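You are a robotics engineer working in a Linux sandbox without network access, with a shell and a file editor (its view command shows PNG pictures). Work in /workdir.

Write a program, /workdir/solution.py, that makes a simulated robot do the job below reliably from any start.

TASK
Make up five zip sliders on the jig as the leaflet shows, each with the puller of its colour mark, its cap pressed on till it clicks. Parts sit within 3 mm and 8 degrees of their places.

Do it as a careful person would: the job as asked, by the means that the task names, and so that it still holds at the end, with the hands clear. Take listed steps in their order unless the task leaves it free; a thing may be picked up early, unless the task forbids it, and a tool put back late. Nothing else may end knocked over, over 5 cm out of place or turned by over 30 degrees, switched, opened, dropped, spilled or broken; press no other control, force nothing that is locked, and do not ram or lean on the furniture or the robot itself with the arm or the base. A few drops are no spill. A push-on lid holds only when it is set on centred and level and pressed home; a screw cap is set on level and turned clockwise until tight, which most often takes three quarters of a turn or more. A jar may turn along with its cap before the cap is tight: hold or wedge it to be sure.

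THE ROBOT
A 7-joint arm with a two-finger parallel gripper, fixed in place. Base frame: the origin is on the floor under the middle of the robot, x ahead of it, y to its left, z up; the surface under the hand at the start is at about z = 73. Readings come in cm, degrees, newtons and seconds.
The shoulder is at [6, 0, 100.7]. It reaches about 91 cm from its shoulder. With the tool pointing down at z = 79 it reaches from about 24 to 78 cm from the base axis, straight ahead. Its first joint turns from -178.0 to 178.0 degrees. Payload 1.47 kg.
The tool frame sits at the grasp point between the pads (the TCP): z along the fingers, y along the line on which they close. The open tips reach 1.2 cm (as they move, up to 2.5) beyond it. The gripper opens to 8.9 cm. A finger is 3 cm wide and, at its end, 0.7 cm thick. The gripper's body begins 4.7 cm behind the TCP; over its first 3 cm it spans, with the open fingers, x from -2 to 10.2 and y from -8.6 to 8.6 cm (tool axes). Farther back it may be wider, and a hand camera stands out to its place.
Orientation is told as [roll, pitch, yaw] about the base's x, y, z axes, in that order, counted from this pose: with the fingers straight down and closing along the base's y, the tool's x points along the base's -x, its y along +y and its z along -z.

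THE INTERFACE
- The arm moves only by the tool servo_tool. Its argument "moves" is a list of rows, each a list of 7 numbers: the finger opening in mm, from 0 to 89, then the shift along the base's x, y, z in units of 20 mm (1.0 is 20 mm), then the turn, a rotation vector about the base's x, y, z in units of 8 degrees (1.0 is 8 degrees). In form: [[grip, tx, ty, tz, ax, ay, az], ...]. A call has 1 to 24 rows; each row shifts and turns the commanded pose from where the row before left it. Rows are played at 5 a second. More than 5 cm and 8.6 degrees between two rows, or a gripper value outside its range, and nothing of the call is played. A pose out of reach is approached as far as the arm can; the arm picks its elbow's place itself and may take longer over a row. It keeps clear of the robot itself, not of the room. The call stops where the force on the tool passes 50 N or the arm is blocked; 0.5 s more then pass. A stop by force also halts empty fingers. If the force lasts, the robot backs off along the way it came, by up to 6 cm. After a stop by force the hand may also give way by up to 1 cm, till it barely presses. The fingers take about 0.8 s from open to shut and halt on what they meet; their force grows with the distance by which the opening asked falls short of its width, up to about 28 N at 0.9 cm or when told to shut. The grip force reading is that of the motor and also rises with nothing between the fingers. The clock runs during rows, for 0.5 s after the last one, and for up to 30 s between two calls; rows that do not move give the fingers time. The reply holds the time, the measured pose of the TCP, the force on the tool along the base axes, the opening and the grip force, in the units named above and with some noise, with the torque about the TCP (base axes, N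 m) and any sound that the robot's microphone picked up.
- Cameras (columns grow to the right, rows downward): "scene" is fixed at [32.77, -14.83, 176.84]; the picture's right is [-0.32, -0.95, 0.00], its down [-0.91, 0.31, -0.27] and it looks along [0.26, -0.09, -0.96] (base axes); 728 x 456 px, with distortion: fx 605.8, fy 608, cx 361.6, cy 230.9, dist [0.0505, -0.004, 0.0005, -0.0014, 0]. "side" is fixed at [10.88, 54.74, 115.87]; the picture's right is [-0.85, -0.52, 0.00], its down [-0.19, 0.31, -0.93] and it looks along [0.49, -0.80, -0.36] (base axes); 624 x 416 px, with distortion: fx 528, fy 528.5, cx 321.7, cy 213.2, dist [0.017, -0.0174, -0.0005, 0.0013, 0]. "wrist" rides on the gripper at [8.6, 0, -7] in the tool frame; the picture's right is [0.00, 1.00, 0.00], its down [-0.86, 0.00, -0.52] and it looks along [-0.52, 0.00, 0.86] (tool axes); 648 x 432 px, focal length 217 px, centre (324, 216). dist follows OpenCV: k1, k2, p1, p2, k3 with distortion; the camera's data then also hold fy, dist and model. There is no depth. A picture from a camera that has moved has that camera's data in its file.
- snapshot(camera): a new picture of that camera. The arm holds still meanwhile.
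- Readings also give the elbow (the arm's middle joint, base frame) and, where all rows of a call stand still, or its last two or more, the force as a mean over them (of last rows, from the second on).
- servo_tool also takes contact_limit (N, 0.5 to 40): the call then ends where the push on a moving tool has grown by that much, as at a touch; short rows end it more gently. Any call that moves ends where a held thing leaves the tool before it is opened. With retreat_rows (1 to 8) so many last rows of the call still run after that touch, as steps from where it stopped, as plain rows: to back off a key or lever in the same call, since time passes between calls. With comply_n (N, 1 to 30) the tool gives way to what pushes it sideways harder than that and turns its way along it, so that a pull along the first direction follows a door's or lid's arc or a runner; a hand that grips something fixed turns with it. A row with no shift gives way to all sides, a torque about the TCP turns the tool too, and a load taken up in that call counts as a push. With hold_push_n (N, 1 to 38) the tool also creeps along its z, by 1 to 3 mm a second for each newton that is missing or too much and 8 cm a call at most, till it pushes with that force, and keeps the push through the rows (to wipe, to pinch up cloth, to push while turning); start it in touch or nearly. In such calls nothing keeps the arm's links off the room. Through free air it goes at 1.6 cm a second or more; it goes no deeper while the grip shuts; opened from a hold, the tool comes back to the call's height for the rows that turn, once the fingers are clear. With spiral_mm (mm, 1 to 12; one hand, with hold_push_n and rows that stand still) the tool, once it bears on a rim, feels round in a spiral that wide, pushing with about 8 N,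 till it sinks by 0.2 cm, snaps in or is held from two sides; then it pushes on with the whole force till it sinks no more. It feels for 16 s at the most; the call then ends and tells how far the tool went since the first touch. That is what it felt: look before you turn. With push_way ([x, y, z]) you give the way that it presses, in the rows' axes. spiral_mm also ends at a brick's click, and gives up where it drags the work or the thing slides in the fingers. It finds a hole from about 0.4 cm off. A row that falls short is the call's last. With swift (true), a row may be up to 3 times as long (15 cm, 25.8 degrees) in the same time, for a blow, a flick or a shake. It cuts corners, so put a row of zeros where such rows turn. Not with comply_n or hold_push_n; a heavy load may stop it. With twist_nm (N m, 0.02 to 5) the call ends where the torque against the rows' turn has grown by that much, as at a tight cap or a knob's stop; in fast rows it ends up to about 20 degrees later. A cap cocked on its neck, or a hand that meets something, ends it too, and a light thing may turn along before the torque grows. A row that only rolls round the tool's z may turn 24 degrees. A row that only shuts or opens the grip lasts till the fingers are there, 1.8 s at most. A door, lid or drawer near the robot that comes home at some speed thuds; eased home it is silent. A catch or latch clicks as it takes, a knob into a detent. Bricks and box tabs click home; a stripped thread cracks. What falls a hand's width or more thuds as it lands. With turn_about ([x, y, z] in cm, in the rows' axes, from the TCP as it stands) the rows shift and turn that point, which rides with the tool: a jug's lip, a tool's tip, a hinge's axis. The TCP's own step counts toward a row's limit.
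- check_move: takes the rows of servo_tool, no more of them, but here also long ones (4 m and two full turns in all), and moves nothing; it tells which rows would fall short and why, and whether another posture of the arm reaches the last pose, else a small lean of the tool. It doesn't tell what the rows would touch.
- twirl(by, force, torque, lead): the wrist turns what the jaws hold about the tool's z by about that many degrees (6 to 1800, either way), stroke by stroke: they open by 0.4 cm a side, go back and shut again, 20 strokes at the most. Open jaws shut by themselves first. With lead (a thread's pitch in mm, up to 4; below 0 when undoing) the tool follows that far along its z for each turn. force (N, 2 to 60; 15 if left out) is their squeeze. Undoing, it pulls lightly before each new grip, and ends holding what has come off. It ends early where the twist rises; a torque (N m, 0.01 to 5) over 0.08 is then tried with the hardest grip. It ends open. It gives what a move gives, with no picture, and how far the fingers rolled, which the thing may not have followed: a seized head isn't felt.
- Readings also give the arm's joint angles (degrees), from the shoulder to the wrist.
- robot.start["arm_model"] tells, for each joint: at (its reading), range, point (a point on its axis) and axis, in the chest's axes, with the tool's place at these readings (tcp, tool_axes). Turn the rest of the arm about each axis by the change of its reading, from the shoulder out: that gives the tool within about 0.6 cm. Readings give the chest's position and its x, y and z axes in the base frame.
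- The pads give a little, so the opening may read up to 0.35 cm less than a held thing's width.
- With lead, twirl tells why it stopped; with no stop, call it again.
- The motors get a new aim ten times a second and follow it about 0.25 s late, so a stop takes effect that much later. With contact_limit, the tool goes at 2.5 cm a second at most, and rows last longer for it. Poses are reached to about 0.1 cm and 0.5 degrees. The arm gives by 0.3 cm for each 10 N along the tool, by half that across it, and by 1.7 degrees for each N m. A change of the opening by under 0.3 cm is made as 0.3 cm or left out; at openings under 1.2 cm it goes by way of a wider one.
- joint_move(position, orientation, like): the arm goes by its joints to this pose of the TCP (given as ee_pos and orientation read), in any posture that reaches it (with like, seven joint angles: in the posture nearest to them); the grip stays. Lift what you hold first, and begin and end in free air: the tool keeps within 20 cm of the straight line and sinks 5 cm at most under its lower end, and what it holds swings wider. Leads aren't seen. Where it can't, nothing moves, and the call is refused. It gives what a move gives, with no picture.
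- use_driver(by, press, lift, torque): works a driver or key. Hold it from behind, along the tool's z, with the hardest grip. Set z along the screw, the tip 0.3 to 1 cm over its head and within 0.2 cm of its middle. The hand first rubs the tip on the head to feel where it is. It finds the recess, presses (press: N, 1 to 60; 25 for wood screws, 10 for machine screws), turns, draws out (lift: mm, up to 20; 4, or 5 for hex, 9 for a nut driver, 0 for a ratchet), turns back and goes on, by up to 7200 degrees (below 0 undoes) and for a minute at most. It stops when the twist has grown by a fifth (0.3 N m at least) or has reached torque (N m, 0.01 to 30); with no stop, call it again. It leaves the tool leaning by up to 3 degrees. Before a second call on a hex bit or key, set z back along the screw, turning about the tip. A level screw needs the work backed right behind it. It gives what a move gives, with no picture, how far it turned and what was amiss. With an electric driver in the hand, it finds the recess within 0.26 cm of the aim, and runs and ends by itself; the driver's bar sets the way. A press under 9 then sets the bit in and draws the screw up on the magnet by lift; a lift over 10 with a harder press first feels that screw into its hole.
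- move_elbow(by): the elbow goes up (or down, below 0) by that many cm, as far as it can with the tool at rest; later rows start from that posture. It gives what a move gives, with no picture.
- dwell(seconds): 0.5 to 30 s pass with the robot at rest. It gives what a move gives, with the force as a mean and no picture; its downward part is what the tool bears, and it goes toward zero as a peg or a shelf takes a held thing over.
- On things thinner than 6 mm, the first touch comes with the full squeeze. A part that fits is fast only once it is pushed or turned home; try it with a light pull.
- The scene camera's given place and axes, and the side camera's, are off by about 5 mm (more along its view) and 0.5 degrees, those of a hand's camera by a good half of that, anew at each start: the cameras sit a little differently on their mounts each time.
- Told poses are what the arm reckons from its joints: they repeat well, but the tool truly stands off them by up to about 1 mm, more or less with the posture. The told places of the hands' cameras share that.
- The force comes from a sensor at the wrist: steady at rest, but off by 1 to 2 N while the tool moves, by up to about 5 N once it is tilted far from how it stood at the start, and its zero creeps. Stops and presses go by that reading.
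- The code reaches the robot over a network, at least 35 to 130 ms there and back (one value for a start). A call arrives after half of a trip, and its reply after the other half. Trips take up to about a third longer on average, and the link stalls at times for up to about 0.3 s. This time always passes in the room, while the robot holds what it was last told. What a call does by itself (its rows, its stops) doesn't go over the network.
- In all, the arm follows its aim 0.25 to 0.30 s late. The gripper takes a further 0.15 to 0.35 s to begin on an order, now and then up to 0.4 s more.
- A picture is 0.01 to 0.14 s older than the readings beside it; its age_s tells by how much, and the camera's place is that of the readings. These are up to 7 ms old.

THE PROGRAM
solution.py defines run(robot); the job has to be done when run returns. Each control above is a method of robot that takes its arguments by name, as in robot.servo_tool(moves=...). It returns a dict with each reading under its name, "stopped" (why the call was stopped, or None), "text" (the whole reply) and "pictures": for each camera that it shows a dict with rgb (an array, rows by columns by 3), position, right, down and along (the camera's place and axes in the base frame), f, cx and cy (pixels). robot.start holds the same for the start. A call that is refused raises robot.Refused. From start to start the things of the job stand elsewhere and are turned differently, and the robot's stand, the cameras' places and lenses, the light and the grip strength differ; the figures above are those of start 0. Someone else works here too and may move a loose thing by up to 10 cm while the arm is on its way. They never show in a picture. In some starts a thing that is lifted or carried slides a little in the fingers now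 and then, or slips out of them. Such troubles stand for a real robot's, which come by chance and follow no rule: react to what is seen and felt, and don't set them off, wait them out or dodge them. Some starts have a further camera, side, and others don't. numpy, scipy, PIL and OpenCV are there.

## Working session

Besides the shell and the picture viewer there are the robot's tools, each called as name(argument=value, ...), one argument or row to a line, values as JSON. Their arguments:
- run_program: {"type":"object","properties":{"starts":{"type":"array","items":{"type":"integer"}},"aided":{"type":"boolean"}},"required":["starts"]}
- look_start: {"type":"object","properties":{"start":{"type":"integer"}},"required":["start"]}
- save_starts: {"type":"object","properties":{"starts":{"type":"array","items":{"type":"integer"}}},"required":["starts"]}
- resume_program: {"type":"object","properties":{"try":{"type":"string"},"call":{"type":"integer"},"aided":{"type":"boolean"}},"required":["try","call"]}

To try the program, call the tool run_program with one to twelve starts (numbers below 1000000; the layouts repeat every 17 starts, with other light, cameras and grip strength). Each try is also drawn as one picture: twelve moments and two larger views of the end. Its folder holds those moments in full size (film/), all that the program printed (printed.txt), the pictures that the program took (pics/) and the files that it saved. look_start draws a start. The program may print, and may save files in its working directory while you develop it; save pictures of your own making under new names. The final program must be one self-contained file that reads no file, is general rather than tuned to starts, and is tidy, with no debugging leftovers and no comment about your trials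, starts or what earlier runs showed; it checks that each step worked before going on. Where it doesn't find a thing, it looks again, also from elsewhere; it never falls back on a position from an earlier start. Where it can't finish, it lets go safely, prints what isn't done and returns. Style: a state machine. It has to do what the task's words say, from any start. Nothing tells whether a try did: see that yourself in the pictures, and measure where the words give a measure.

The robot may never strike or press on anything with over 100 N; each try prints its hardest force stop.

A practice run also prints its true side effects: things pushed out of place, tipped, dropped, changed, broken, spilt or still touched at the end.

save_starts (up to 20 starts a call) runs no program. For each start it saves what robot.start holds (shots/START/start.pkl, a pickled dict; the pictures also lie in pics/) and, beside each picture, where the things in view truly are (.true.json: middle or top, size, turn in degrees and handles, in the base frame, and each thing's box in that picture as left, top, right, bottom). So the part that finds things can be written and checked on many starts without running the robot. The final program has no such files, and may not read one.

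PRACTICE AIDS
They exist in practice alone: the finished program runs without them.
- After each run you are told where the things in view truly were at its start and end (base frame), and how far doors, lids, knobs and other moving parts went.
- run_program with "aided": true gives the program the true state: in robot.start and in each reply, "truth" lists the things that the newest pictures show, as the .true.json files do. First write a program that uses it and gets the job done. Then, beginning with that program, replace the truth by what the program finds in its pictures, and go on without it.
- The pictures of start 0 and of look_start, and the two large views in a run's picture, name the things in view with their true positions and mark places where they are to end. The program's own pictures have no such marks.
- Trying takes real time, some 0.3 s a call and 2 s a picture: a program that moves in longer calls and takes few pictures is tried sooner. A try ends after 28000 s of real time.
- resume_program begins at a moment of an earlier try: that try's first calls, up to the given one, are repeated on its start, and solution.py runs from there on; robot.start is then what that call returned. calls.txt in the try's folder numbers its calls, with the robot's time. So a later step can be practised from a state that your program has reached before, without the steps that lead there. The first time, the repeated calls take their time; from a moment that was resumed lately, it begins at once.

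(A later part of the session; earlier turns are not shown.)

run_program(
  starts=[150,151,152,153,154,156,157,158,159,160,161,162],
)

```text
start 150: the program ran to its end; ended at 818 s after 549 calls; force stops 0; side effects: none; picture: runs/039_start150/film.png
truly, at the start (base frame, cm): zip slider middle [63.9, 23.7, 74.8], turned -75.0 degrees; red enamel puller middle [52.7, -38.9, 74.8], turned -87.0 degrees; zip slider middle [69.5, 24.9, 74.8], turned 31.0 degrees; yellow enamel puller middle [63.7, -33.5, 74.8], turned -91.0 degrees; zip slider middle [62.5, 13.2, 74.8], turned -20.0 degrees; green enamel puller middle [52.7, -44.9, 74.8], turned -88.0 degrees; zip slider middle [57.8, 7.5, 74.8], turned -109.0 degrees; blue enamel puller middle [52.7, -33.0, 74.8], turned -90.0 degrees; zip slider middle [45.5, 16.5, 74.3], turned -111.0 degrees; orange enamel puller middle [63.7, -40.4, 74.8], turned -88.0 degrees; slider cap middle [70.9, -0.1, 74.3], turned 139.0 degrees; slider cap middle [48.4, 2.0, 74.3], turned 18.0 degrees; slider cap middle [54.1, 23.8, 74.3], turned -44.0 degrees; slider cap middle [74.0, -18.7, 73.9], turned 117.0 degrees; slider cap middle [45.7, 12.5, 73.4], turned -115.0 degrees; slider jig middle [59.3, -12.5, 74.8], turned -90.0 degrees
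truly, at the end (base frame, cm): zip slider middle [59.1, -18.2, 75.6], turned -90.0 degrees; red enamel puller middle [61.4, -1.2, 75.9], turned -90.0 degrees; zip slider middle [59.1, -23.7, 75.6], turned -90.0 degrees; yellow enamel puller middle [61.5, -6.8, 75.9], turned -91.0 degrees; zip slider middle [59.1, -6.9, 75.6], turned -91.0 degrees; green enamel puller middle [61.5, -12.4, 75.9], turned -89.0 degrees; zip slider middle [59.1, -12.5, 75.6], turned -92.0 degrees; blue enamel puller middle [61.4, -18.1, 75.9], turned -90.0 degrees; zip slider middle [59.1, -1.3, 75.6], turned -90.0 degrees; orange enamel puller middle [61.5, -23.8, 75.9], turned -90.0 degrees; slider cap middle [59.2, -12.5, 76.6], turned 90.0 degrees; slider cap middle [59.2, -1.3, 76.6], turned 90.0 degrees; slider cap middle [59.2, -23.7, 76.6], turned -90.0 degrees; slider cap middle [59.2, -18.2, 76.6], turned 90.0 degrees; slider cap middle [59.2, -6.9, 76.6], turned -90.0 degrees; slider jig middle [59.4, -12.5, 74.8], turned -90.0 degrees
All five zip sliders are made up.

start 151: the program ran to its end; ended at 911 s after 600 calls; force stops 0; side effects: none; picture: runs/039_start151/film.png
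truly, at the start (base frame, cm): zip slider middle [52.2, -1.5, 74.8], turned 60.0 degrees; red enamel puller middle [57.7, -28.9, 74.8], turned -87.0 degrees; zip slider middle [51.4, 35.6, 74.4], turned 138.0 degrees; yellow enamel puller middle [68.7, -23.5, 74.8], turned -91.0 degrees; zip slider middle [68.5, 20.4, 74.8], turned 2.0 degrees; green enamel puller middle [57.7, -34.9, 74.8], turned -88.0 degrees; zip slider middle [51.5, 18.3, 74.6], turned 121.0 degrees; blue enamel puller middle [57.7, -23.0, 74.8], turned -90.0 degrees; zip slider middle [62.3, 27.6, 74.8], turned -168.0 degrees; orange enamel puller middle [68.7, -30.4, 74.8], turned -88.0 degrees; slider cap middle [75.2, 13.1, 74.3], turned -93.0 degrees; slider cap middle [73.9, 19.9, 74.3], turned 76.0 degrees; slider cap middle [52.4, 12.1, 74.3], turned -34.0 degrees; slider cap middle [73.7, -10.1, 74.3], turned 136.0 degrees; slider cap middle [67.6, 36.9, 73.4], turned -76.0 degrees; slider jig middle [64.3, -2.5, 74.8], turned -90.0 degrees
truly, at the end (base frame, cm): zip slider middle [64.1, 3.2, 75.6], turned -91.0 degrees; red enamel puller middle [66.6, 8.8, 75.9], turned -90.0 degrees; zip slider middle [64.1, -13.7, 75.6], turned -91.0 degrees; yellow enamel puller middle [66.5, 3.2, 75.9], turned -90.0 degrees; zip slider middle [64.1, -2.5, 75.6], turned -89.0 degrees; green enamel puller middle [66.5, -2.4, 75.9], turned -90.0 degrees; zip slider middle [64.1, 8.8, 75.6], turned -90.0 degrees; blue enamel puller middle [66.5, -8.1, 75.9], turned -90.0 degrees; zip slider middle [64.1, -8.1, 75.6], turned -90.0 degrees; orange enamel puller middle [66.5, -13.7, 75.9], turned -90.0 degrees; slider cap middle [64.2, -2.5, 76.6], turned 89.0 degrees; slider cap middle [64.2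, -8.1, 76.6], turned 90.0 degrees; slider cap middle [64.2, 3.2, 76.6], turned -90.0 degrees; slider cap middle [64.2, 8.8, 76.6], turned 90.0 degrees; slider cap middle [64.2, -13.7, 76.6], turned -89.0 degrees; slider jig middle [64.4, -2.5, 74.8], turned -90.0 degrees
All five zip sliders are made up.

start 152: the program ran to its end; ended at 902 s after 625 calls; force stops 0; side effects: none; picture: runs/039_start152/film.png
truly, at the start (base frame, cm): zip slider middle [51.2, 9.3, 74.8], turned -94.0 degrees; red enamel puller middle [52.7, -48.9, 74.8], turned -87.0 degrees; zip slider middle [49.3, -21.8, 74.8], turned -169.0 degrees; yellow enamel puller middle [63.7, -43.5, 74.8], turned -91.0 degrees; zip slider middle [68.7, 11.5, 74.8], turned 56.0 degrees; green enamel puller middle [52.7, -54.9, 74.8], turned -88.0 degrees; zip slider middle [49.3, -15.2, 74.8], turned 93.0 degrees; blue enamel puller middle [52.7, -43.0, 74.8], turned -90.0 degrees; zip slider middle [59.5, 13.1, 74.8], turned 174.0 degrees; orange enamel puller middle [63.7, -50.4, 74.8], turned -88.0 degrees; slider cap middle [71.8, -11.9, 74.3], turned 175.0 degrees; slider cap middle [47.6, -12.1, 74.3], turned -94.0 degrees; slider cap middle [45.4, 3.0, 73.4], turned -5.0 degrees; slider cap middle [64.5, -3.5, 74.3], turned -146.0 degrees; slider cap middle [53.0, 4.3, 74.3], turned 154.0 degrees; slider jig middle [59.3, -22.5, 74.8], turned -90.0 degrees
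truly, at the end (base frame, cm): zip slider middle [59.1, -11.4, 75.6], turned -90.0 degrees; red enamel puller middle [61.6, -11.2, 75.9], turned -90.0 degrees; zip slider middle [59.1, -22.6, 75.6], turned -90.0 degrees; yellow enamel puller middle [61.5, -17.0, 75.9], turned -90.0 degrees; zip slider middle [59.1, -33.8, 75.6], turned -89.0 degrees; green enamel puller middle [61.6, -22.5, 75.9], turned -90.0 degrees; zip slider middle [59.1, -17.0, 75.6], turned -90.0 degrees; blue enamel puller middle [61.5, -28.2, 75.9], turned -90.0 degrees; zip slider middle [59.1, -28.2, 75.6], turned -90.0 degrees; orange enamel puller middle [61.5, -33.8, 75.9], turned -90.0 degrees; slider cap middle [59.2, -22.6, 76.6], turned -90.0 degrees; slider cap middle [59.2, -11.4, 76.6], turned -91.0 degrees; slider cap middle [59.2, -28.2, 76.6], turned 90.0 degrees; slider cap middle [59.2, -17.0, 76.6], turned -90.0 degrees; slider cap middle [59.2, -33.8, 76.6], turned 90.0 degrees; slider jig middle [59.4, -22.5, 74.8], turned -90.0 degrees
PICK_UP: the fingers did not shut on the slider
All five zip sliders are made up.

start 153: the program ran to its end; ended at 896 s after 612 calls; force stops 0; side effects: none; picture: runs/039_start153/film.png
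truly, at the start (base frame, cm): zip slider middle [65.1, 3.3, 74.8], turned -85.0 degrees; red enamel puller middle [52.7, -48.9, 74.8], turned -87.0 degrees; zip slider middle [48.0, 15.5, 74.6], turned -29.0 degrees; yellow enamel puller middle [63.7, -43.5, 74.8], turned -91.0 degrees; zip slider middle [69.7, 14.7, 74.8], turned 62.0 degrees; green enamel puller middle [52.7, -54.9, 74.8], turned -88.0 degrees; zip slider middle [49.6, -27.2, 74.8], turned 101.0 degrees; blue enamel puller middle [52.7, -43.0, 74.8], turned -90.0 degrees; zip slider middle [57.7, 12.1, 74.8], turned 120.0 degrees; orange enamel puller middle [63.7, -50.4, 74.8], turned -88.0 degrees; slider cap middle [72.4, -8.2, 74.3], turned -156.0 degrees; slider cap middle [69.6, 0.1, 74.3], turned -112.0 degrees; slider cap middle [57.3, 0.0, 74.3], turned 38.0 degrees; slider cap middle [74.3, -22.0, 73.4], turned 64.0 degrees; slider cap middle [49.9, -6.9, 74.3], turned 97.0 degrees; slider jig middle [59.3, -22.5, 74.8], turned -90.0 degrees
truly, at the end (base frame, cm): zip slider middle [59.1, -22.6, 75.6], turned -90.0 degrees; red enamel puller middle [61.5, -11.3, 75.9], turned -90.0 degrees; zip slider middle [59.1, -33.8, 75.6], turned -90.0 degrees; yellow enamel puller middle [61.6, -16.9, 75.9], turned -90.0 degrees; zip slider middle [59.1, -28.2, 75.6], turned -90.0 degrees; green enamel puller middle [61.6, -22.5, 75.9], turned -90.0 degrees; zip slider middle [59.1, -16.9, 75.6], turned -90.0 degrees; blue enamel puller middle [61.6, -28.1, 75.9], turned -90.0 degrees; zip slider middle [59.1, -11.4, 75.6], turned -90.0 degrees; orange enamel puller middle [61.5, -33.8, 75.9], turned -90.0 degrees; slider cap middle [59.2, -22.6, 76.6], turned -90.0 degrees; slider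 cap middle [59.2, -33.8, 76.6], turned 90.0 degrees; slider cap middle [59.2, -16.9, 76.6], turned 90.0 degrees; slider cap middle [59.2, -28.2, 76.6], turned -90.0 degrees; slider cap middle [59.2, -11.4, 76.6], turned 91.0 degrees; slider jig middle [59.4, -22.5, 74.8], turned -90.0 degrees
All five zip sliders are made up.

start 154: the program ran to its end; ended at 804 s after 571 calls; force stops 0; side effects: none; picture: runs/039_start154/film.png
truly, at the start (base frame, cm): zip slider middle [62.3, 34.1, 74.8], turned -44.0 degrees; red enamel puller middle [57.7, -23.9, 74.8], turned -87.0 degrees; zip slider middle [65.2, 40.7, 74.5], turned -176.0 degrees; yellow enamel puller middle [68.7, -18.5, 74.8], turned -91.0 degrees; zip slider middle [51.4, 9.4, 74.6], turned -108.0 degrees; green enamel puller middle [57.7, -29.9, 74.8], turned -88.0 degrees; zip slider middle [56.3, 24.3, 74.8], turned -66.0 degrees; blue enamel puller middle [57.7, -18.0, 74.8], turned -90.0 degrees; zip slider middle [54.2, 37.2, 74.8], turned 72.0 degrees; orange enamel puller middle [68.7, -25.4, 74.8], turned -88.0 degrees; slider cap middle [67.5, 19.8, 74.3], turned -24.0 degrees; slider cap middle [71.4, 39.7, 74.3], turned 144.0 degrees; slider cap middle [55.0, 30.5, 74.3], turned 135.0 degrees; slider cap middle [77.1, 19.4, 74.3], turned 172.0 degrees; slider cap middle [70.5, 26.1, 74.3], turned -37.0 degrees
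truly, at the end (base frame, cm): zip slider middle [64.1, -3.0, 75.6], turned -92.0 degrees; red enamel puller middle [66.4, 13.7, 75.9], turned -90.0 degrees; zip slider middle [64.1, -8.7, 75.6], turned -90.0 degrees; yellow enamel puller middle [66.5, 8.1, 75.9], turned -89.0 degrees; zip slider middle [64.1, 8.1, 75.6], turned -90.0 degrees; green enamel puller middle [66.6, 2.6, 75.9], turned -90.0 degrees; zip slider middle [64.1, 2.6, 75.6], turned -90.0 degrees; blue enamel puller middle [66.6, -3.0, 75.9], turned -90.0 degrees; zip slider middle [64.1, 13.8, 75.6], turned -90.0 degrees; orange enamel puller middle [66.6, -8.7, 75.9], turned -90.0 degrees; slider cap middle [64.2, 13.8, 76.6], turned -90.0 degrees; slider cap middle [64.2, -8.7, 76.6], turned 90.0 degrees; slider cap middle [64.2, -3.0, 76.6], turned 90.0 degrees; slider cap middle [64.2, 2.6, 76.6], turned 90.0 degrees; slider cap middle [64.2, 8.1, 76.6], turned -92.0 degrees; slider jig middle [64.4, 2.5, 74.8], turned -90.0 degrees
All five zip sliders are made up.

start 156: the program ran to its end; ended at 1170 s after 773 calls; force stops 0; side effects: none; picture: runs/039_start156/film.png
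truly, at the start (base frame, cm): zip slider middle [47.3, 31.4, 74.4], turned 34.0 degrees; red enamel puller middle [52.7, -33.9, 74.8], turned -87.0 degrees; zip slider middle [55.3, 31.6, 74.3], turned -167.0 degrees; yellow enamel puller middle [63.7, -28.5, 74.8], turned -91.0 degrees; zip slider middle [71.4, 25.4, 74.8], turned -46.0 degrees; green enamel puller middle [52.7, -39.9, 74.8], turned -88.0 degrees; zip slider middle [47.0, -13.1, 74.8], turned 131.0 degrees; blue enamel puller middle [52.7, -28.0, 74.8], turned -90.0 degrees; zip slider middle [46.1, 9.9, 74.5], turned -106.0 degrees; orange enamel puller middle [63.7, -35.4, 74.8], turned -88.0 degrees; slider cap middle [75.1, 4.1, 73.4], turned 153.0 degrees; slider cap middle [57.0, 26.8, 74.3], turned 175.0 degrees; slider cap middle [58.3, 9.7, 74.3], turned -161.0 degrees; slider cap middle [70.8, -12.4, 74.3], turned -21.0 degrees; slider cap middle [53.6, 12.1, 74.3], turned 13.0 degrees; slider jig middle [59.3, -7.5, 74.8], turned -90.0 degrees
truly, at the end (base frame, cm): zip slider middle [59.1, -13.1, 75.6], turned -90.0 degrees; red enamel puller middle [61.5, 3.7, 75.9], turned -90.0 degrees; zip slider middle [59.1, -18.7, 75.6], turned -90.0 degrees; yellow enamel puller middle [61.4, -1.8, 75.9], turned -90.0 degrees; zip slider middle [59.1, -7.4, 75.6], turned -92.0 degrees; green enamel puller middle [61.5, -7.4, 75.9], turned -90.0 degrees; zip slider middle [59.1, -1.8, 75.6], turned -91.0 degrees; blue enamel puller middle [61.5, -13.1, 75.9], turned -90.0 degrees; zip slider middle [59.1, 3.7, 75.6], turned -90.0 degrees; orange enamel puller middle [61.5, -18.7, 75.9], turned -89.0 degrees; slider cap middle [59.2, -7.4, 76.6], turned 90.0 degrees; slider cap middle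 [59.2, -13.1, 76.6], turned 90.0 degrees; slider cap middle [59.2, -18.7, 76.6], turned -89.0 degrees; slider cap middle [59.2, 3.7, 76.6], turned -91.0 degrees; slider cap middle [59.2, -1.8, 76.6], turned -90.0 degrees; slider jig middle [59.4, -7.5, 74.8], turned -90.0 degrees
REGRIP: the slider slipped out of the fingers
REGRIP: the slider slipped out of the fingers
All five zip sliders are made up.

start 157: the program ran to its end; ended at 897 s after 626 calls; force stops 0; side effects: none; picture: runs/039_start157/film.png
truly, at the start (base frame, cm): zip slider middle [46.0, 6.8, 74.4], turned 166.0 degrees; red enamel puller middle [52.7, -38.9, 74.8], turned -87.0 degrees; zip slider middle [63.6, 22.5, 74.8], turned 5.0 degrees; yellow enamel puller middle [63.7, -33.5, 74.8], turned -91.0 degrees; zip slider middle [56.0, 6.7, 74.8], turned 13.0 degrees; green enamel puller middle [52.7, -44.9, 74.8], turned -88.0 degrees; zip slider middle [45.5, -17.4, 74.3], turned -94.0 degrees; blue enamel puller middle [52.7, -33.0, 74.8], turned -90.0 degrees; zip slider middle [61.5, 13.5, 74.8], turned 43.0 degrees; orange enamel puller middle [63.7, -40.4, 74.8], turned -88.0 degrees; slider cap middle [68.0, 6.3, 74.3], turned 115.0 degrees; slider cap middle [53.9, 26.4, 73.4], turned 156.0 degrees; slider cap middle [69.8, 23.0, 74.3], turned -93.0 degrees; slider cap middle [72.5, -1.2, 74.3], turned -165.0 degrees; slider cap middle [71.1, 16.0, 74.3], turned -146.0 degrees
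truly, at the end (base frame, cm): zip slider middle [59.1, -1.4, 75.6], turned -90.0 degrees; red enamel puller middle [61.4, -1.3, 75.9], turned -90.0 degrees; zip slider middle [59.1, -23.7, 75.6], turned -90.0 degrees; yellow enamel puller middle [61.5, -6.9, 75.9], turned -90.0 degrees; zip slider middle [59.1, -7.0, 75.6], turned -90.0 degrees; green enamel puller middle [61.5, -12.6, 75.9], turned -90.0 degrees; zip slider middle [59.1, -12.6, 75.6], turned -89.0 degrees; blue enamel puller middle [61.5, -18.1, 75.9], turned -90.0 degrees; zip slider middle [59.1, -18.1, 75.6], turned -90.0 degrees; orange enamel puller middle [61.5, -23.6, 75.9], turned -90.0 degrees; slider cap middle [59.2, -7.0, 76.6], turned 90.0 degrees; slider cap middle [59.2, -18.1, 76.6], turned 90.0 degrees; slider cap middle [59.2, -23.7, 76.6], turned -90.0 degrees; slider cap middle [59.2, -1.4, 76.6], turned -90.0 degrees; slider cap middle [59.2, -12.6, 76.6], turned -90.0 degrees; slider jig middle [59.4, -12.5, 74.8], turned -90.0 degrees
LAY_ON: the puller slipped out of the fingers
SET_DOWN: the cap slipped out of the fingers
REGRIP: the cap slipped out of the fingers
All five zip sliders are made up.

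start 158: the program ran to its end; ended at 751 s after 506 calls; force stops 0; side effects: none; picture: runs/039_start158/film.png
truly, at the start (base frame, cm): zip slider middle [60.5, 23.4, 74.8], turned -173.0 degrees; red enamel puller middle [52.7, -38.9, 74.8], turned -87.0 degrees; zip slider middle [50.4, 24.7, 74.8], turned -43.0 degrees; yellow enamel puller middle [63.7, -33.5, 74.8], turned -91.0 degrees; zip slider middle [70.7, 21.4, 74.8], turned 74.0 degrees; green enamel puller middle [52.7, -44.9, 74.8], turned -88.0 degrees; zip slider middle [50.2, -21.3, 74.8], turned 5.0 degrees; blue enamel puller middle [52.7, -33.0, 74.8], turned -90.0 degrees; zip slider middle [49.3, -7.0, 74.8], turned -68.0 degrees; orange enamel puller middle [63.7, -40.4, 74.8], turned -88.0 degrees; slider cap middle [74.5, -13.5, 73.4], turned 175.0 degrees; slider cap middle [49.4, 14.2, 74.3], turned -135.0 degrees; slider cap middle [66.5, 24.8, 74.3], turned -145.0 degrees; slider cap middle [68.9, -15.8, 74.3], turned 73.0 degrees; slider cap middle [55.8, 22.5, 74.3], turned 8.0 degrees; slider jig middle [59.3, -12.5, 74.8], turned -90.0 degrees
truly, at the end (base frame, cm): zip slider middle [59.1, -18.1, 75.6], turned -90.0 degrees; red enamel puller middle [61.5, -1.2, 75.9], turned -90.0 degrees; zip slider middle [59.1, -1.4, 75.6], turned -90.0 degrees; yellow enamel puller middle [61.5, -7.0, 75.9], turned -90.0 degrees; zip slider middle [59.1, -23.8, 75.6], turned -88.0 degrees; green enamel puller middle [61.5, -12.5, 75.9], turned -90.0 degrees; zip slider middle [59.1, -12.5, 75.6], turned -91.0 degrees; blue enamel puller middle [61.5, -18.1, 75.9], turned -90.0 degrees; zip slider middle [59.1, -7.0, 75.6], turned -88.0 degrees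; orange enamel puller middle [61.5, -23.8, 75.9], turned -90.0 degrees; slider cap middle [59.2, -12.5, 76.6], turned 90.0 degrees; slider cap middle [59.2, -7.0, 76.6], turned -90.0 degrees; slider cap middle [59.2, -23.8, 76.6], turned -90.0 degrees; slider cap middle [59.2, -1.4, 76.6], turned 89.0 degrees; slider cap middle [59.2, -18.1, 76.6], turned -90.0 degrees; slider jig middle [59.4, -12.5, 74.8], turned -90.0 degrees
All five zip sliders are made up.

start 159: the program ran to its end; ended at 958 s after 653 calls; force stops 0; side effects: none; picture: runs/039_start159/film.png
truly, at the start (base frame, cm): zip slider middle [60.8, 17.5, 74.8], turned -88.0 degrees; red enamel puller middle [52.7, -38.9, 74.8], turned -87.0 degrees; zip slider middle [46.1, -3.6, 74.4], turned -20.0 degrees; yellow enamel puller middle [63.7, -33.5, 74.8], turned -91.0 degrees; zip slider middle [47.2, 17.5, 74.8], turned 174.0 degrees; green enamel puller middle [52.7, -44.9, 74.8], turned -88.0 degrees; zip slider middle [74.0, 10.2, 74.4], turned 167.0 degrees; blue enamel puller middle [52.7, -33.0, 74.8], turned -90.0 degrees; zip slider middle [47.5, 2.0, 74.8], turned -20.0 degrees; orange enamel puller middle [63.7, -40.4, 74.8], turned -88.0 degrees; slider cap middle [68.6, -23.6, 74.3], turned 25.0 degrees; slider cap middle [71.3, 18.1, 74.3], turned 147.0 degrees; slider cap middle [60.8, 13.7, 74.3], turned 151.0 degrees; slider cap middle [72.6, -22.5, 74.3], turned 21.0 degrees; slider cap middle [67.0, 22.2, 74.3], turned 80.0 degrees; slider jig middle [59.3, -12.5, 74.8], turned -90.0 degrees
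truly, at the end (base frame, cm): zip slider middle [59.2, -18.2, 75.6], turned -90.0 degrees; red enamel puller middle [61.5, -1.3, 75.9], turned -90.0 degrees; zip slider middle [59.1, -12.6, 75.6], turned -90.0 degrees; yellow enamel puller middle [61.6, -7.0, 75.9], turned -89.0 degrees; zip slider middle [59.1, -1.3, 75.6], turned -90.0 degrees; green enamel puller middle [61.5, -12.6, 75.9], turned -89.0 degrees; zip slider middle [59.2, -23.7, 75.6], turned -90.0 degrees; blue enamel puller middle [61.5, -18.2, 75.9], turned -90.0 degrees; zip slider middle [59.2, -7.0, 75.6], turned -90.0 degrees; orange enamel puller middle [61.7, -23.8, 75.9], turned -90.0 degrees; slider cap middle [59.2, -1.3, 76.6], turned 90.0 degrees; slider cap middle [59.3, -18.2, 76.6], turned 91.0 degrees; slider cap middle [59.3, -7.0, 76.6], turned 90.0 degrees; slider cap middle [59.2, -12.6, 76.6], turned 90.0 degrees; slider cap middle [59.3, -23.7, 76.6], turned 89.0 degrees; slider jig middle [59.4, -12.5, 74.8], turned -90.0 degrees
PICK_UP: the fingers did not shut on the slider
All five zip sliders are made up.

start 160: the program ran to its end; ended at 911 s after 615 calls; force stops 0; side effects: none; picture: runs/039_start160/film.png
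truly, at the start (base frame, cm): zip slider middle [48.1, -30.1, 74.8], turned 158.0 degrees; red enamel puller middle [52.7, -48.9, 74.8], turned -87.0 degrees; zip slider middle [69.8, 13.4, 74.8], turned -64.0 degrees; yellow enamel puller middle [63.7, -43.5, 74.8], turned -91.0 degrees; zip slider middle [62.2, 5.0, 74.8], turned 40.0 degrees; green enamel puller middle [52.7, -54.9, 74.8], turned -88.0 degrees; zip slider middle [46.2, 8.7, 74.5], turned -175.0 degrees; blue enamel puller middle [52.7, -43.0, 74.8], turned -90.0 degrees; zip slider middle [49.7, 16.3, 73.9], turned -87.0 degrees; orange enamel puller middle [63.7, -50.4, 74.8], turned -88.0 degrees; slider cap middle [74.3, -12.1, 73.4], turned -101.0 degrees; slider cap middle [71.4, 7.1, 74.3], turned -11.0 degrees; slider cap middle [50.6, -20.3, 74.3], turned 18.0 degrees; slider cap middle [69.0, -24.1, 74.3], turned 118.0 degrees; slider cap middle [57.1, 6.3, 74.3], turned -97.0 degrees; slider jig middle [59.3, -22.5, 74.8], turned -90.0 degrees
truly, at the end (base frame, cm): zip slider middle [59.1, -28.2, 75.6], turned -87.0 degrees; red enamel puller middle [61.5, -11.2, 75.9], turned -90.0 degrees; zip slider middle [59.1, -22.6, 75.6], turned -89.0 degrees; yellow enamel puller middle [61.5, -16.9, 75.9], turned -89.0 degrees; zip slider middle [59.1, -17.0, 75.6], turned -89.0 degrees; green enamel puller middle [61.6, -22.6, 75.9], turned -89.0 degrees; zip slider middle [59.1, -33.8, 75.6], turned -90.0 degrees; blue enamel puller middle [61.5, -28.2, 75.9], turned -89.0 degrees; zip slider middle [59.1, -11.3, 75.6], turned -90.0 degrees; orange enamel puller middle [61.6, -33.7, 75.9], turned -90.0 degrees; slider cap middle [59.2, -28.2, 76.6], turned 91.0 degrees; slider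 cap middle [59.2, -33.8, 76.6], turned -90.0 degrees; slider cap middle [59.2, -11.3, 76.6], turned 89.0 degrees; slider cap middle [59.2, -22.6, 76.6], turned 90.0 degrees; slider cap middle [59.2, -17.0, 76.6], turned -91.0 degrees; slider jig middle [59.4, -22.5, 74.8], turned -90.0 degrees
PICK_UP: the fingers did not shut on the cap
All five zip sliders are made up.

start 161: the program ran to its end; ended at 886 s after 606 calls; force stops 0; side effects: none; picture: runs/039_start161/film.png
truly, at the start (base frame, cm): zip slider middle [46.1, -0.7, 74.4], turned -28.0 degrees; red enamel puller middle [52.7, -38.9, 74.8], turned -87.0 degrees; zip slider middle [48.0, -6.0, 74.8], turned -53.0 degrees; yellow enamel puller middle [63.7, -33.5, 74.8], turned -91.0 degrees; zip slider middle [57.6, 15.2, 74.8], turned 56.0 degrees; green enamel puller middle [52.7, -44.9, 74.8], turned -88.0 degrees; zip slider middle [65.0, 23.7, 74.8], turned -110.0 degrees; blue enamel puller middle [52.7, -33.0, 74.8], turned -90.0 degrees; zip slider middle [72.0, 21.3, 74.8], turned -75.0 degrees; orange enamel puller middle [63.7, -40.4, 74.8], turned -88.0 degrees; slider cap middle [75.1, -20.0, 73.4], turned 156.0 degrees; slider cap middle [47.1, 17.1, 74.3], turned 91.0 degrees; slider cap middle [73.6, 12.2, 74.0], turned 93.0 degrees; slider cap middle [69.7, -9.6, 74.3], turned -134.0 degrees; slider cap middle [56.9, 9.0, 74.3], turned -78.0 degrees; slider jig middle [59.3, -12.5, 74.8], turned -90.0 degrees
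truly, at the end (base frame, cm): zip slider middle [59.1, -12.5, 75.6], turned -90.0 degrees; red enamel puller middle [61.5, -1.4, 75.9], turned -90.0 degrees; zip slider middle [59.1, -7.0, 75.6], turned -90.0 degrees; yellow enamel puller middle [61.6, -6.9, 75.9], turned -89.0 degrees; zip slider middle [59.1, -1.3, 75.6], turned -90.0 degrees; green enamel puller middle [61.6, -12.5, 75.9], turned -90.0 degrees; zip slider middle [59.1, -18.1, 75.6], turned -88.0 degrees; blue enamel puller middle [61.6, -18.2, 75.9], turned -90.0 degrees; zip slider middle [59.1, -23.8, 75.6], turned -89.0 degrees; orange enamel puller middle [61.6, -23.8, 75.9], turned -90.0 degrees; slider cap middle [59.2, -12.5, 76.6], turned 90.0 degrees; slider cap middle [59.2, -23.8, 76.6], turned 90.0 degrees; slider cap middle [59.2, -18.1, 76.6], turned 90.0 degrees; slider cap middle [59.2, -1.3, 76.6], turned -90.0 degrees; slider cap middle [59.2, -7.0, 76.6], turned -89.0 degrees; slider jig middle [59.4, -12.5, 74.8], turned -90.0 degrees
All five zip sliders are made up.

start 162: the program ran to its end; ended at 847 s after 557 calls; force stops 0; side effects: none; picture: runs/039_start162/film.png
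truly, at the start (base frame, cm): zip slider middle [62.8, 26.2, 74.4], turned 69.0 degrees; red enamel puller middle [52.7, -38.9, 74.8], turned -87.0 degrees; zip slider middle [46.0, -4.0, 74.3], turned 10.0 degrees; yellow enamel puller middle [63.7, -33.5, 74.8], turned -91.0 degrees; zip slider middle [69.3, 12.4, 74.8], turned 162.0 degrees; green enamel puller middle [52.7, -44.9, 74.8], turned -88.0 degrees; zip slider middle [48.1, 10.0, 74.8], turned -36.0 degrees; blue enamel puller middle [52.7, -33.0, 74.8], turned -90.0 degrees; zip slider middle [49.6, 1.3, 74.8], turned 102.0 degrees; orange enamel puller middle [63.7, -40.4, 74.8], turned -88.0 degrees; slider cap middle [70.1, 2.4, 74.3], turned 64.0 degrees; slider cap middle [70.9, 22.8, 74.3], turned -34.0 degrees; slider cap middle [56.4, 24.4, 74.3], turned -73.0 degrees; slider cap middle [74.1, -17.0, 73.9], turned 124.0 degrees; slider cap middle [55.7, 18.4, 74.3], turned 158.0 degrees; slider jig middle [59.3, -12.5, 74.8], turned -90.0 degrees
truly, at the end (base frame, cm): zip slider middle [59.1, -23.7, 75.6], turned -90.0 degrees; red enamel puller middle [61.5, -1.2, 75.9], turned -90.0 degrees; zip slider middle [59.1, -12.6, 75.6], turned -90.0 degrees; yellow enamel puller middle [61.5, -7.0, 75.9], turned -89.0 degrees; zip slider middle [59.1, -18.1, 75.6], turned -90.0 degrees; green enamel puller middle [61.6, -12.5, 75.9], turned -90.0 degrees; zip slider middle [59.1, -1.3, 75.6], turned -90.0 degrees; blue enamel puller middle [61.5, -18.1, 75.9], turned -90.0 degrees; zip slider middle [59.1, -6.9, 75.6], turned -90.0 degrees; orange enamel puller middle [61.5, -23.7, 75.9], turned -90.0 degrees; slider cap middle [59.2, -6.9, 76.6], turned 90.0 degrees; slider cap middle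 [59.2, -23.7, 76.6], turned -90.0 degrees; slider cap middle [59.2, -18.1, 76.6], turned -91.0 degrees; slider cap middle [59.2, -1.3, 76.6], turned -90.0 degrees; slider cap middle [59.2, -12.6, 76.6], turned 90.0 degrees; slider jig middle [59.4, -12.5, 74.8], turned -90.0 degrees
All five zip sliders are made up.
```

View /workdir/runs/039_start157/film.png

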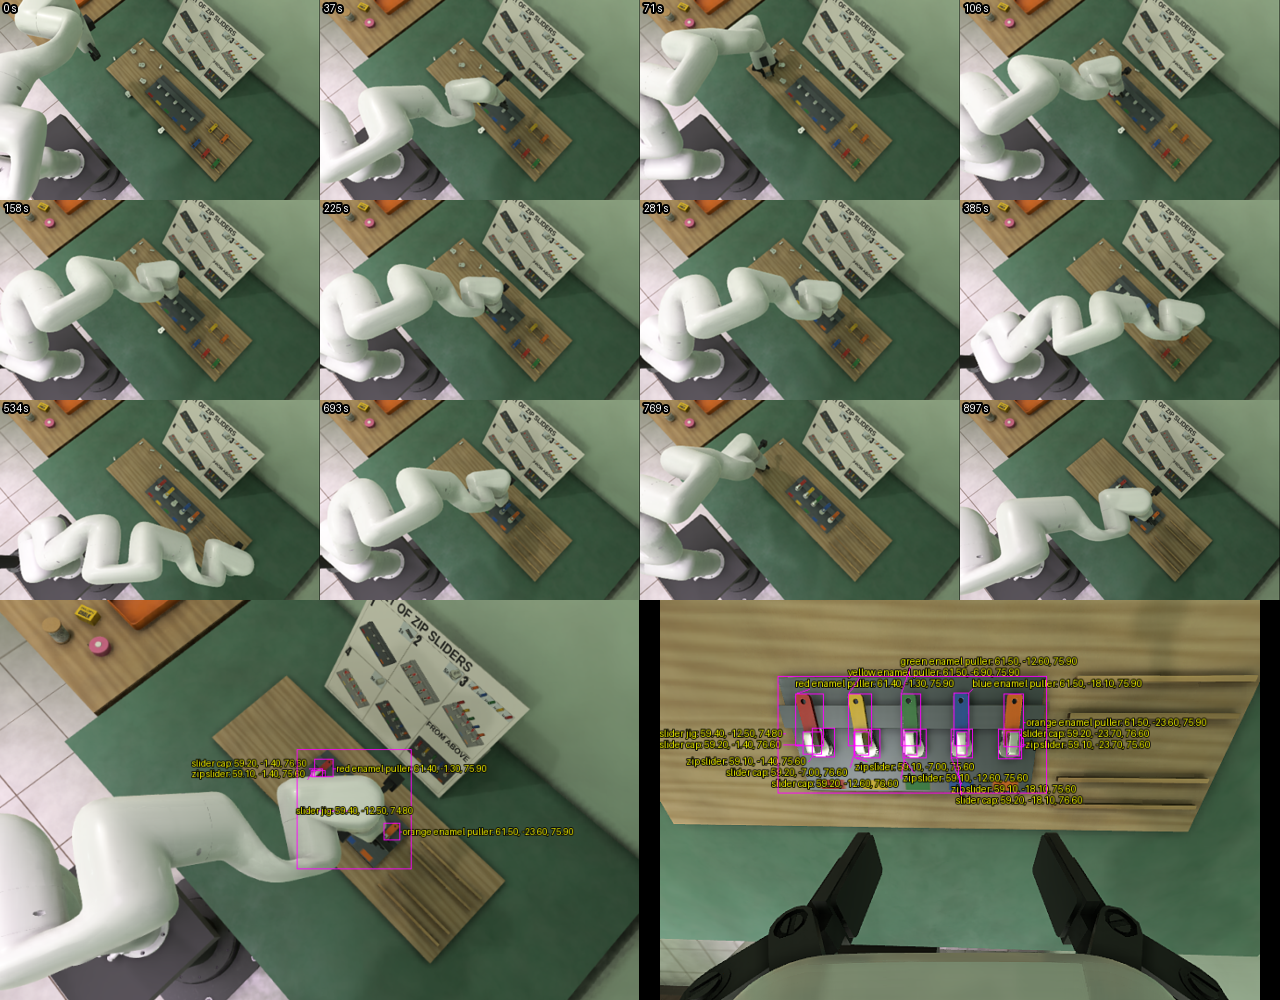

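```bash
cd /workdir; cmp solution.py runs/039_start162/solution.py && echo identical; grep -n "^import\|^from" solution.py; grep -c -E "open\(|pickle|truth|imread|np\.load" solution.py; wc -l solution.py
```

```text
identical
6:import copy
7:import enum
8:import itertools
9:import math
10:from dataclasses import dataclass, field
12:import cv2
13:import numpy as np
14:from scipy.spatial.transform import Rotation
0
1897 solution.py
```

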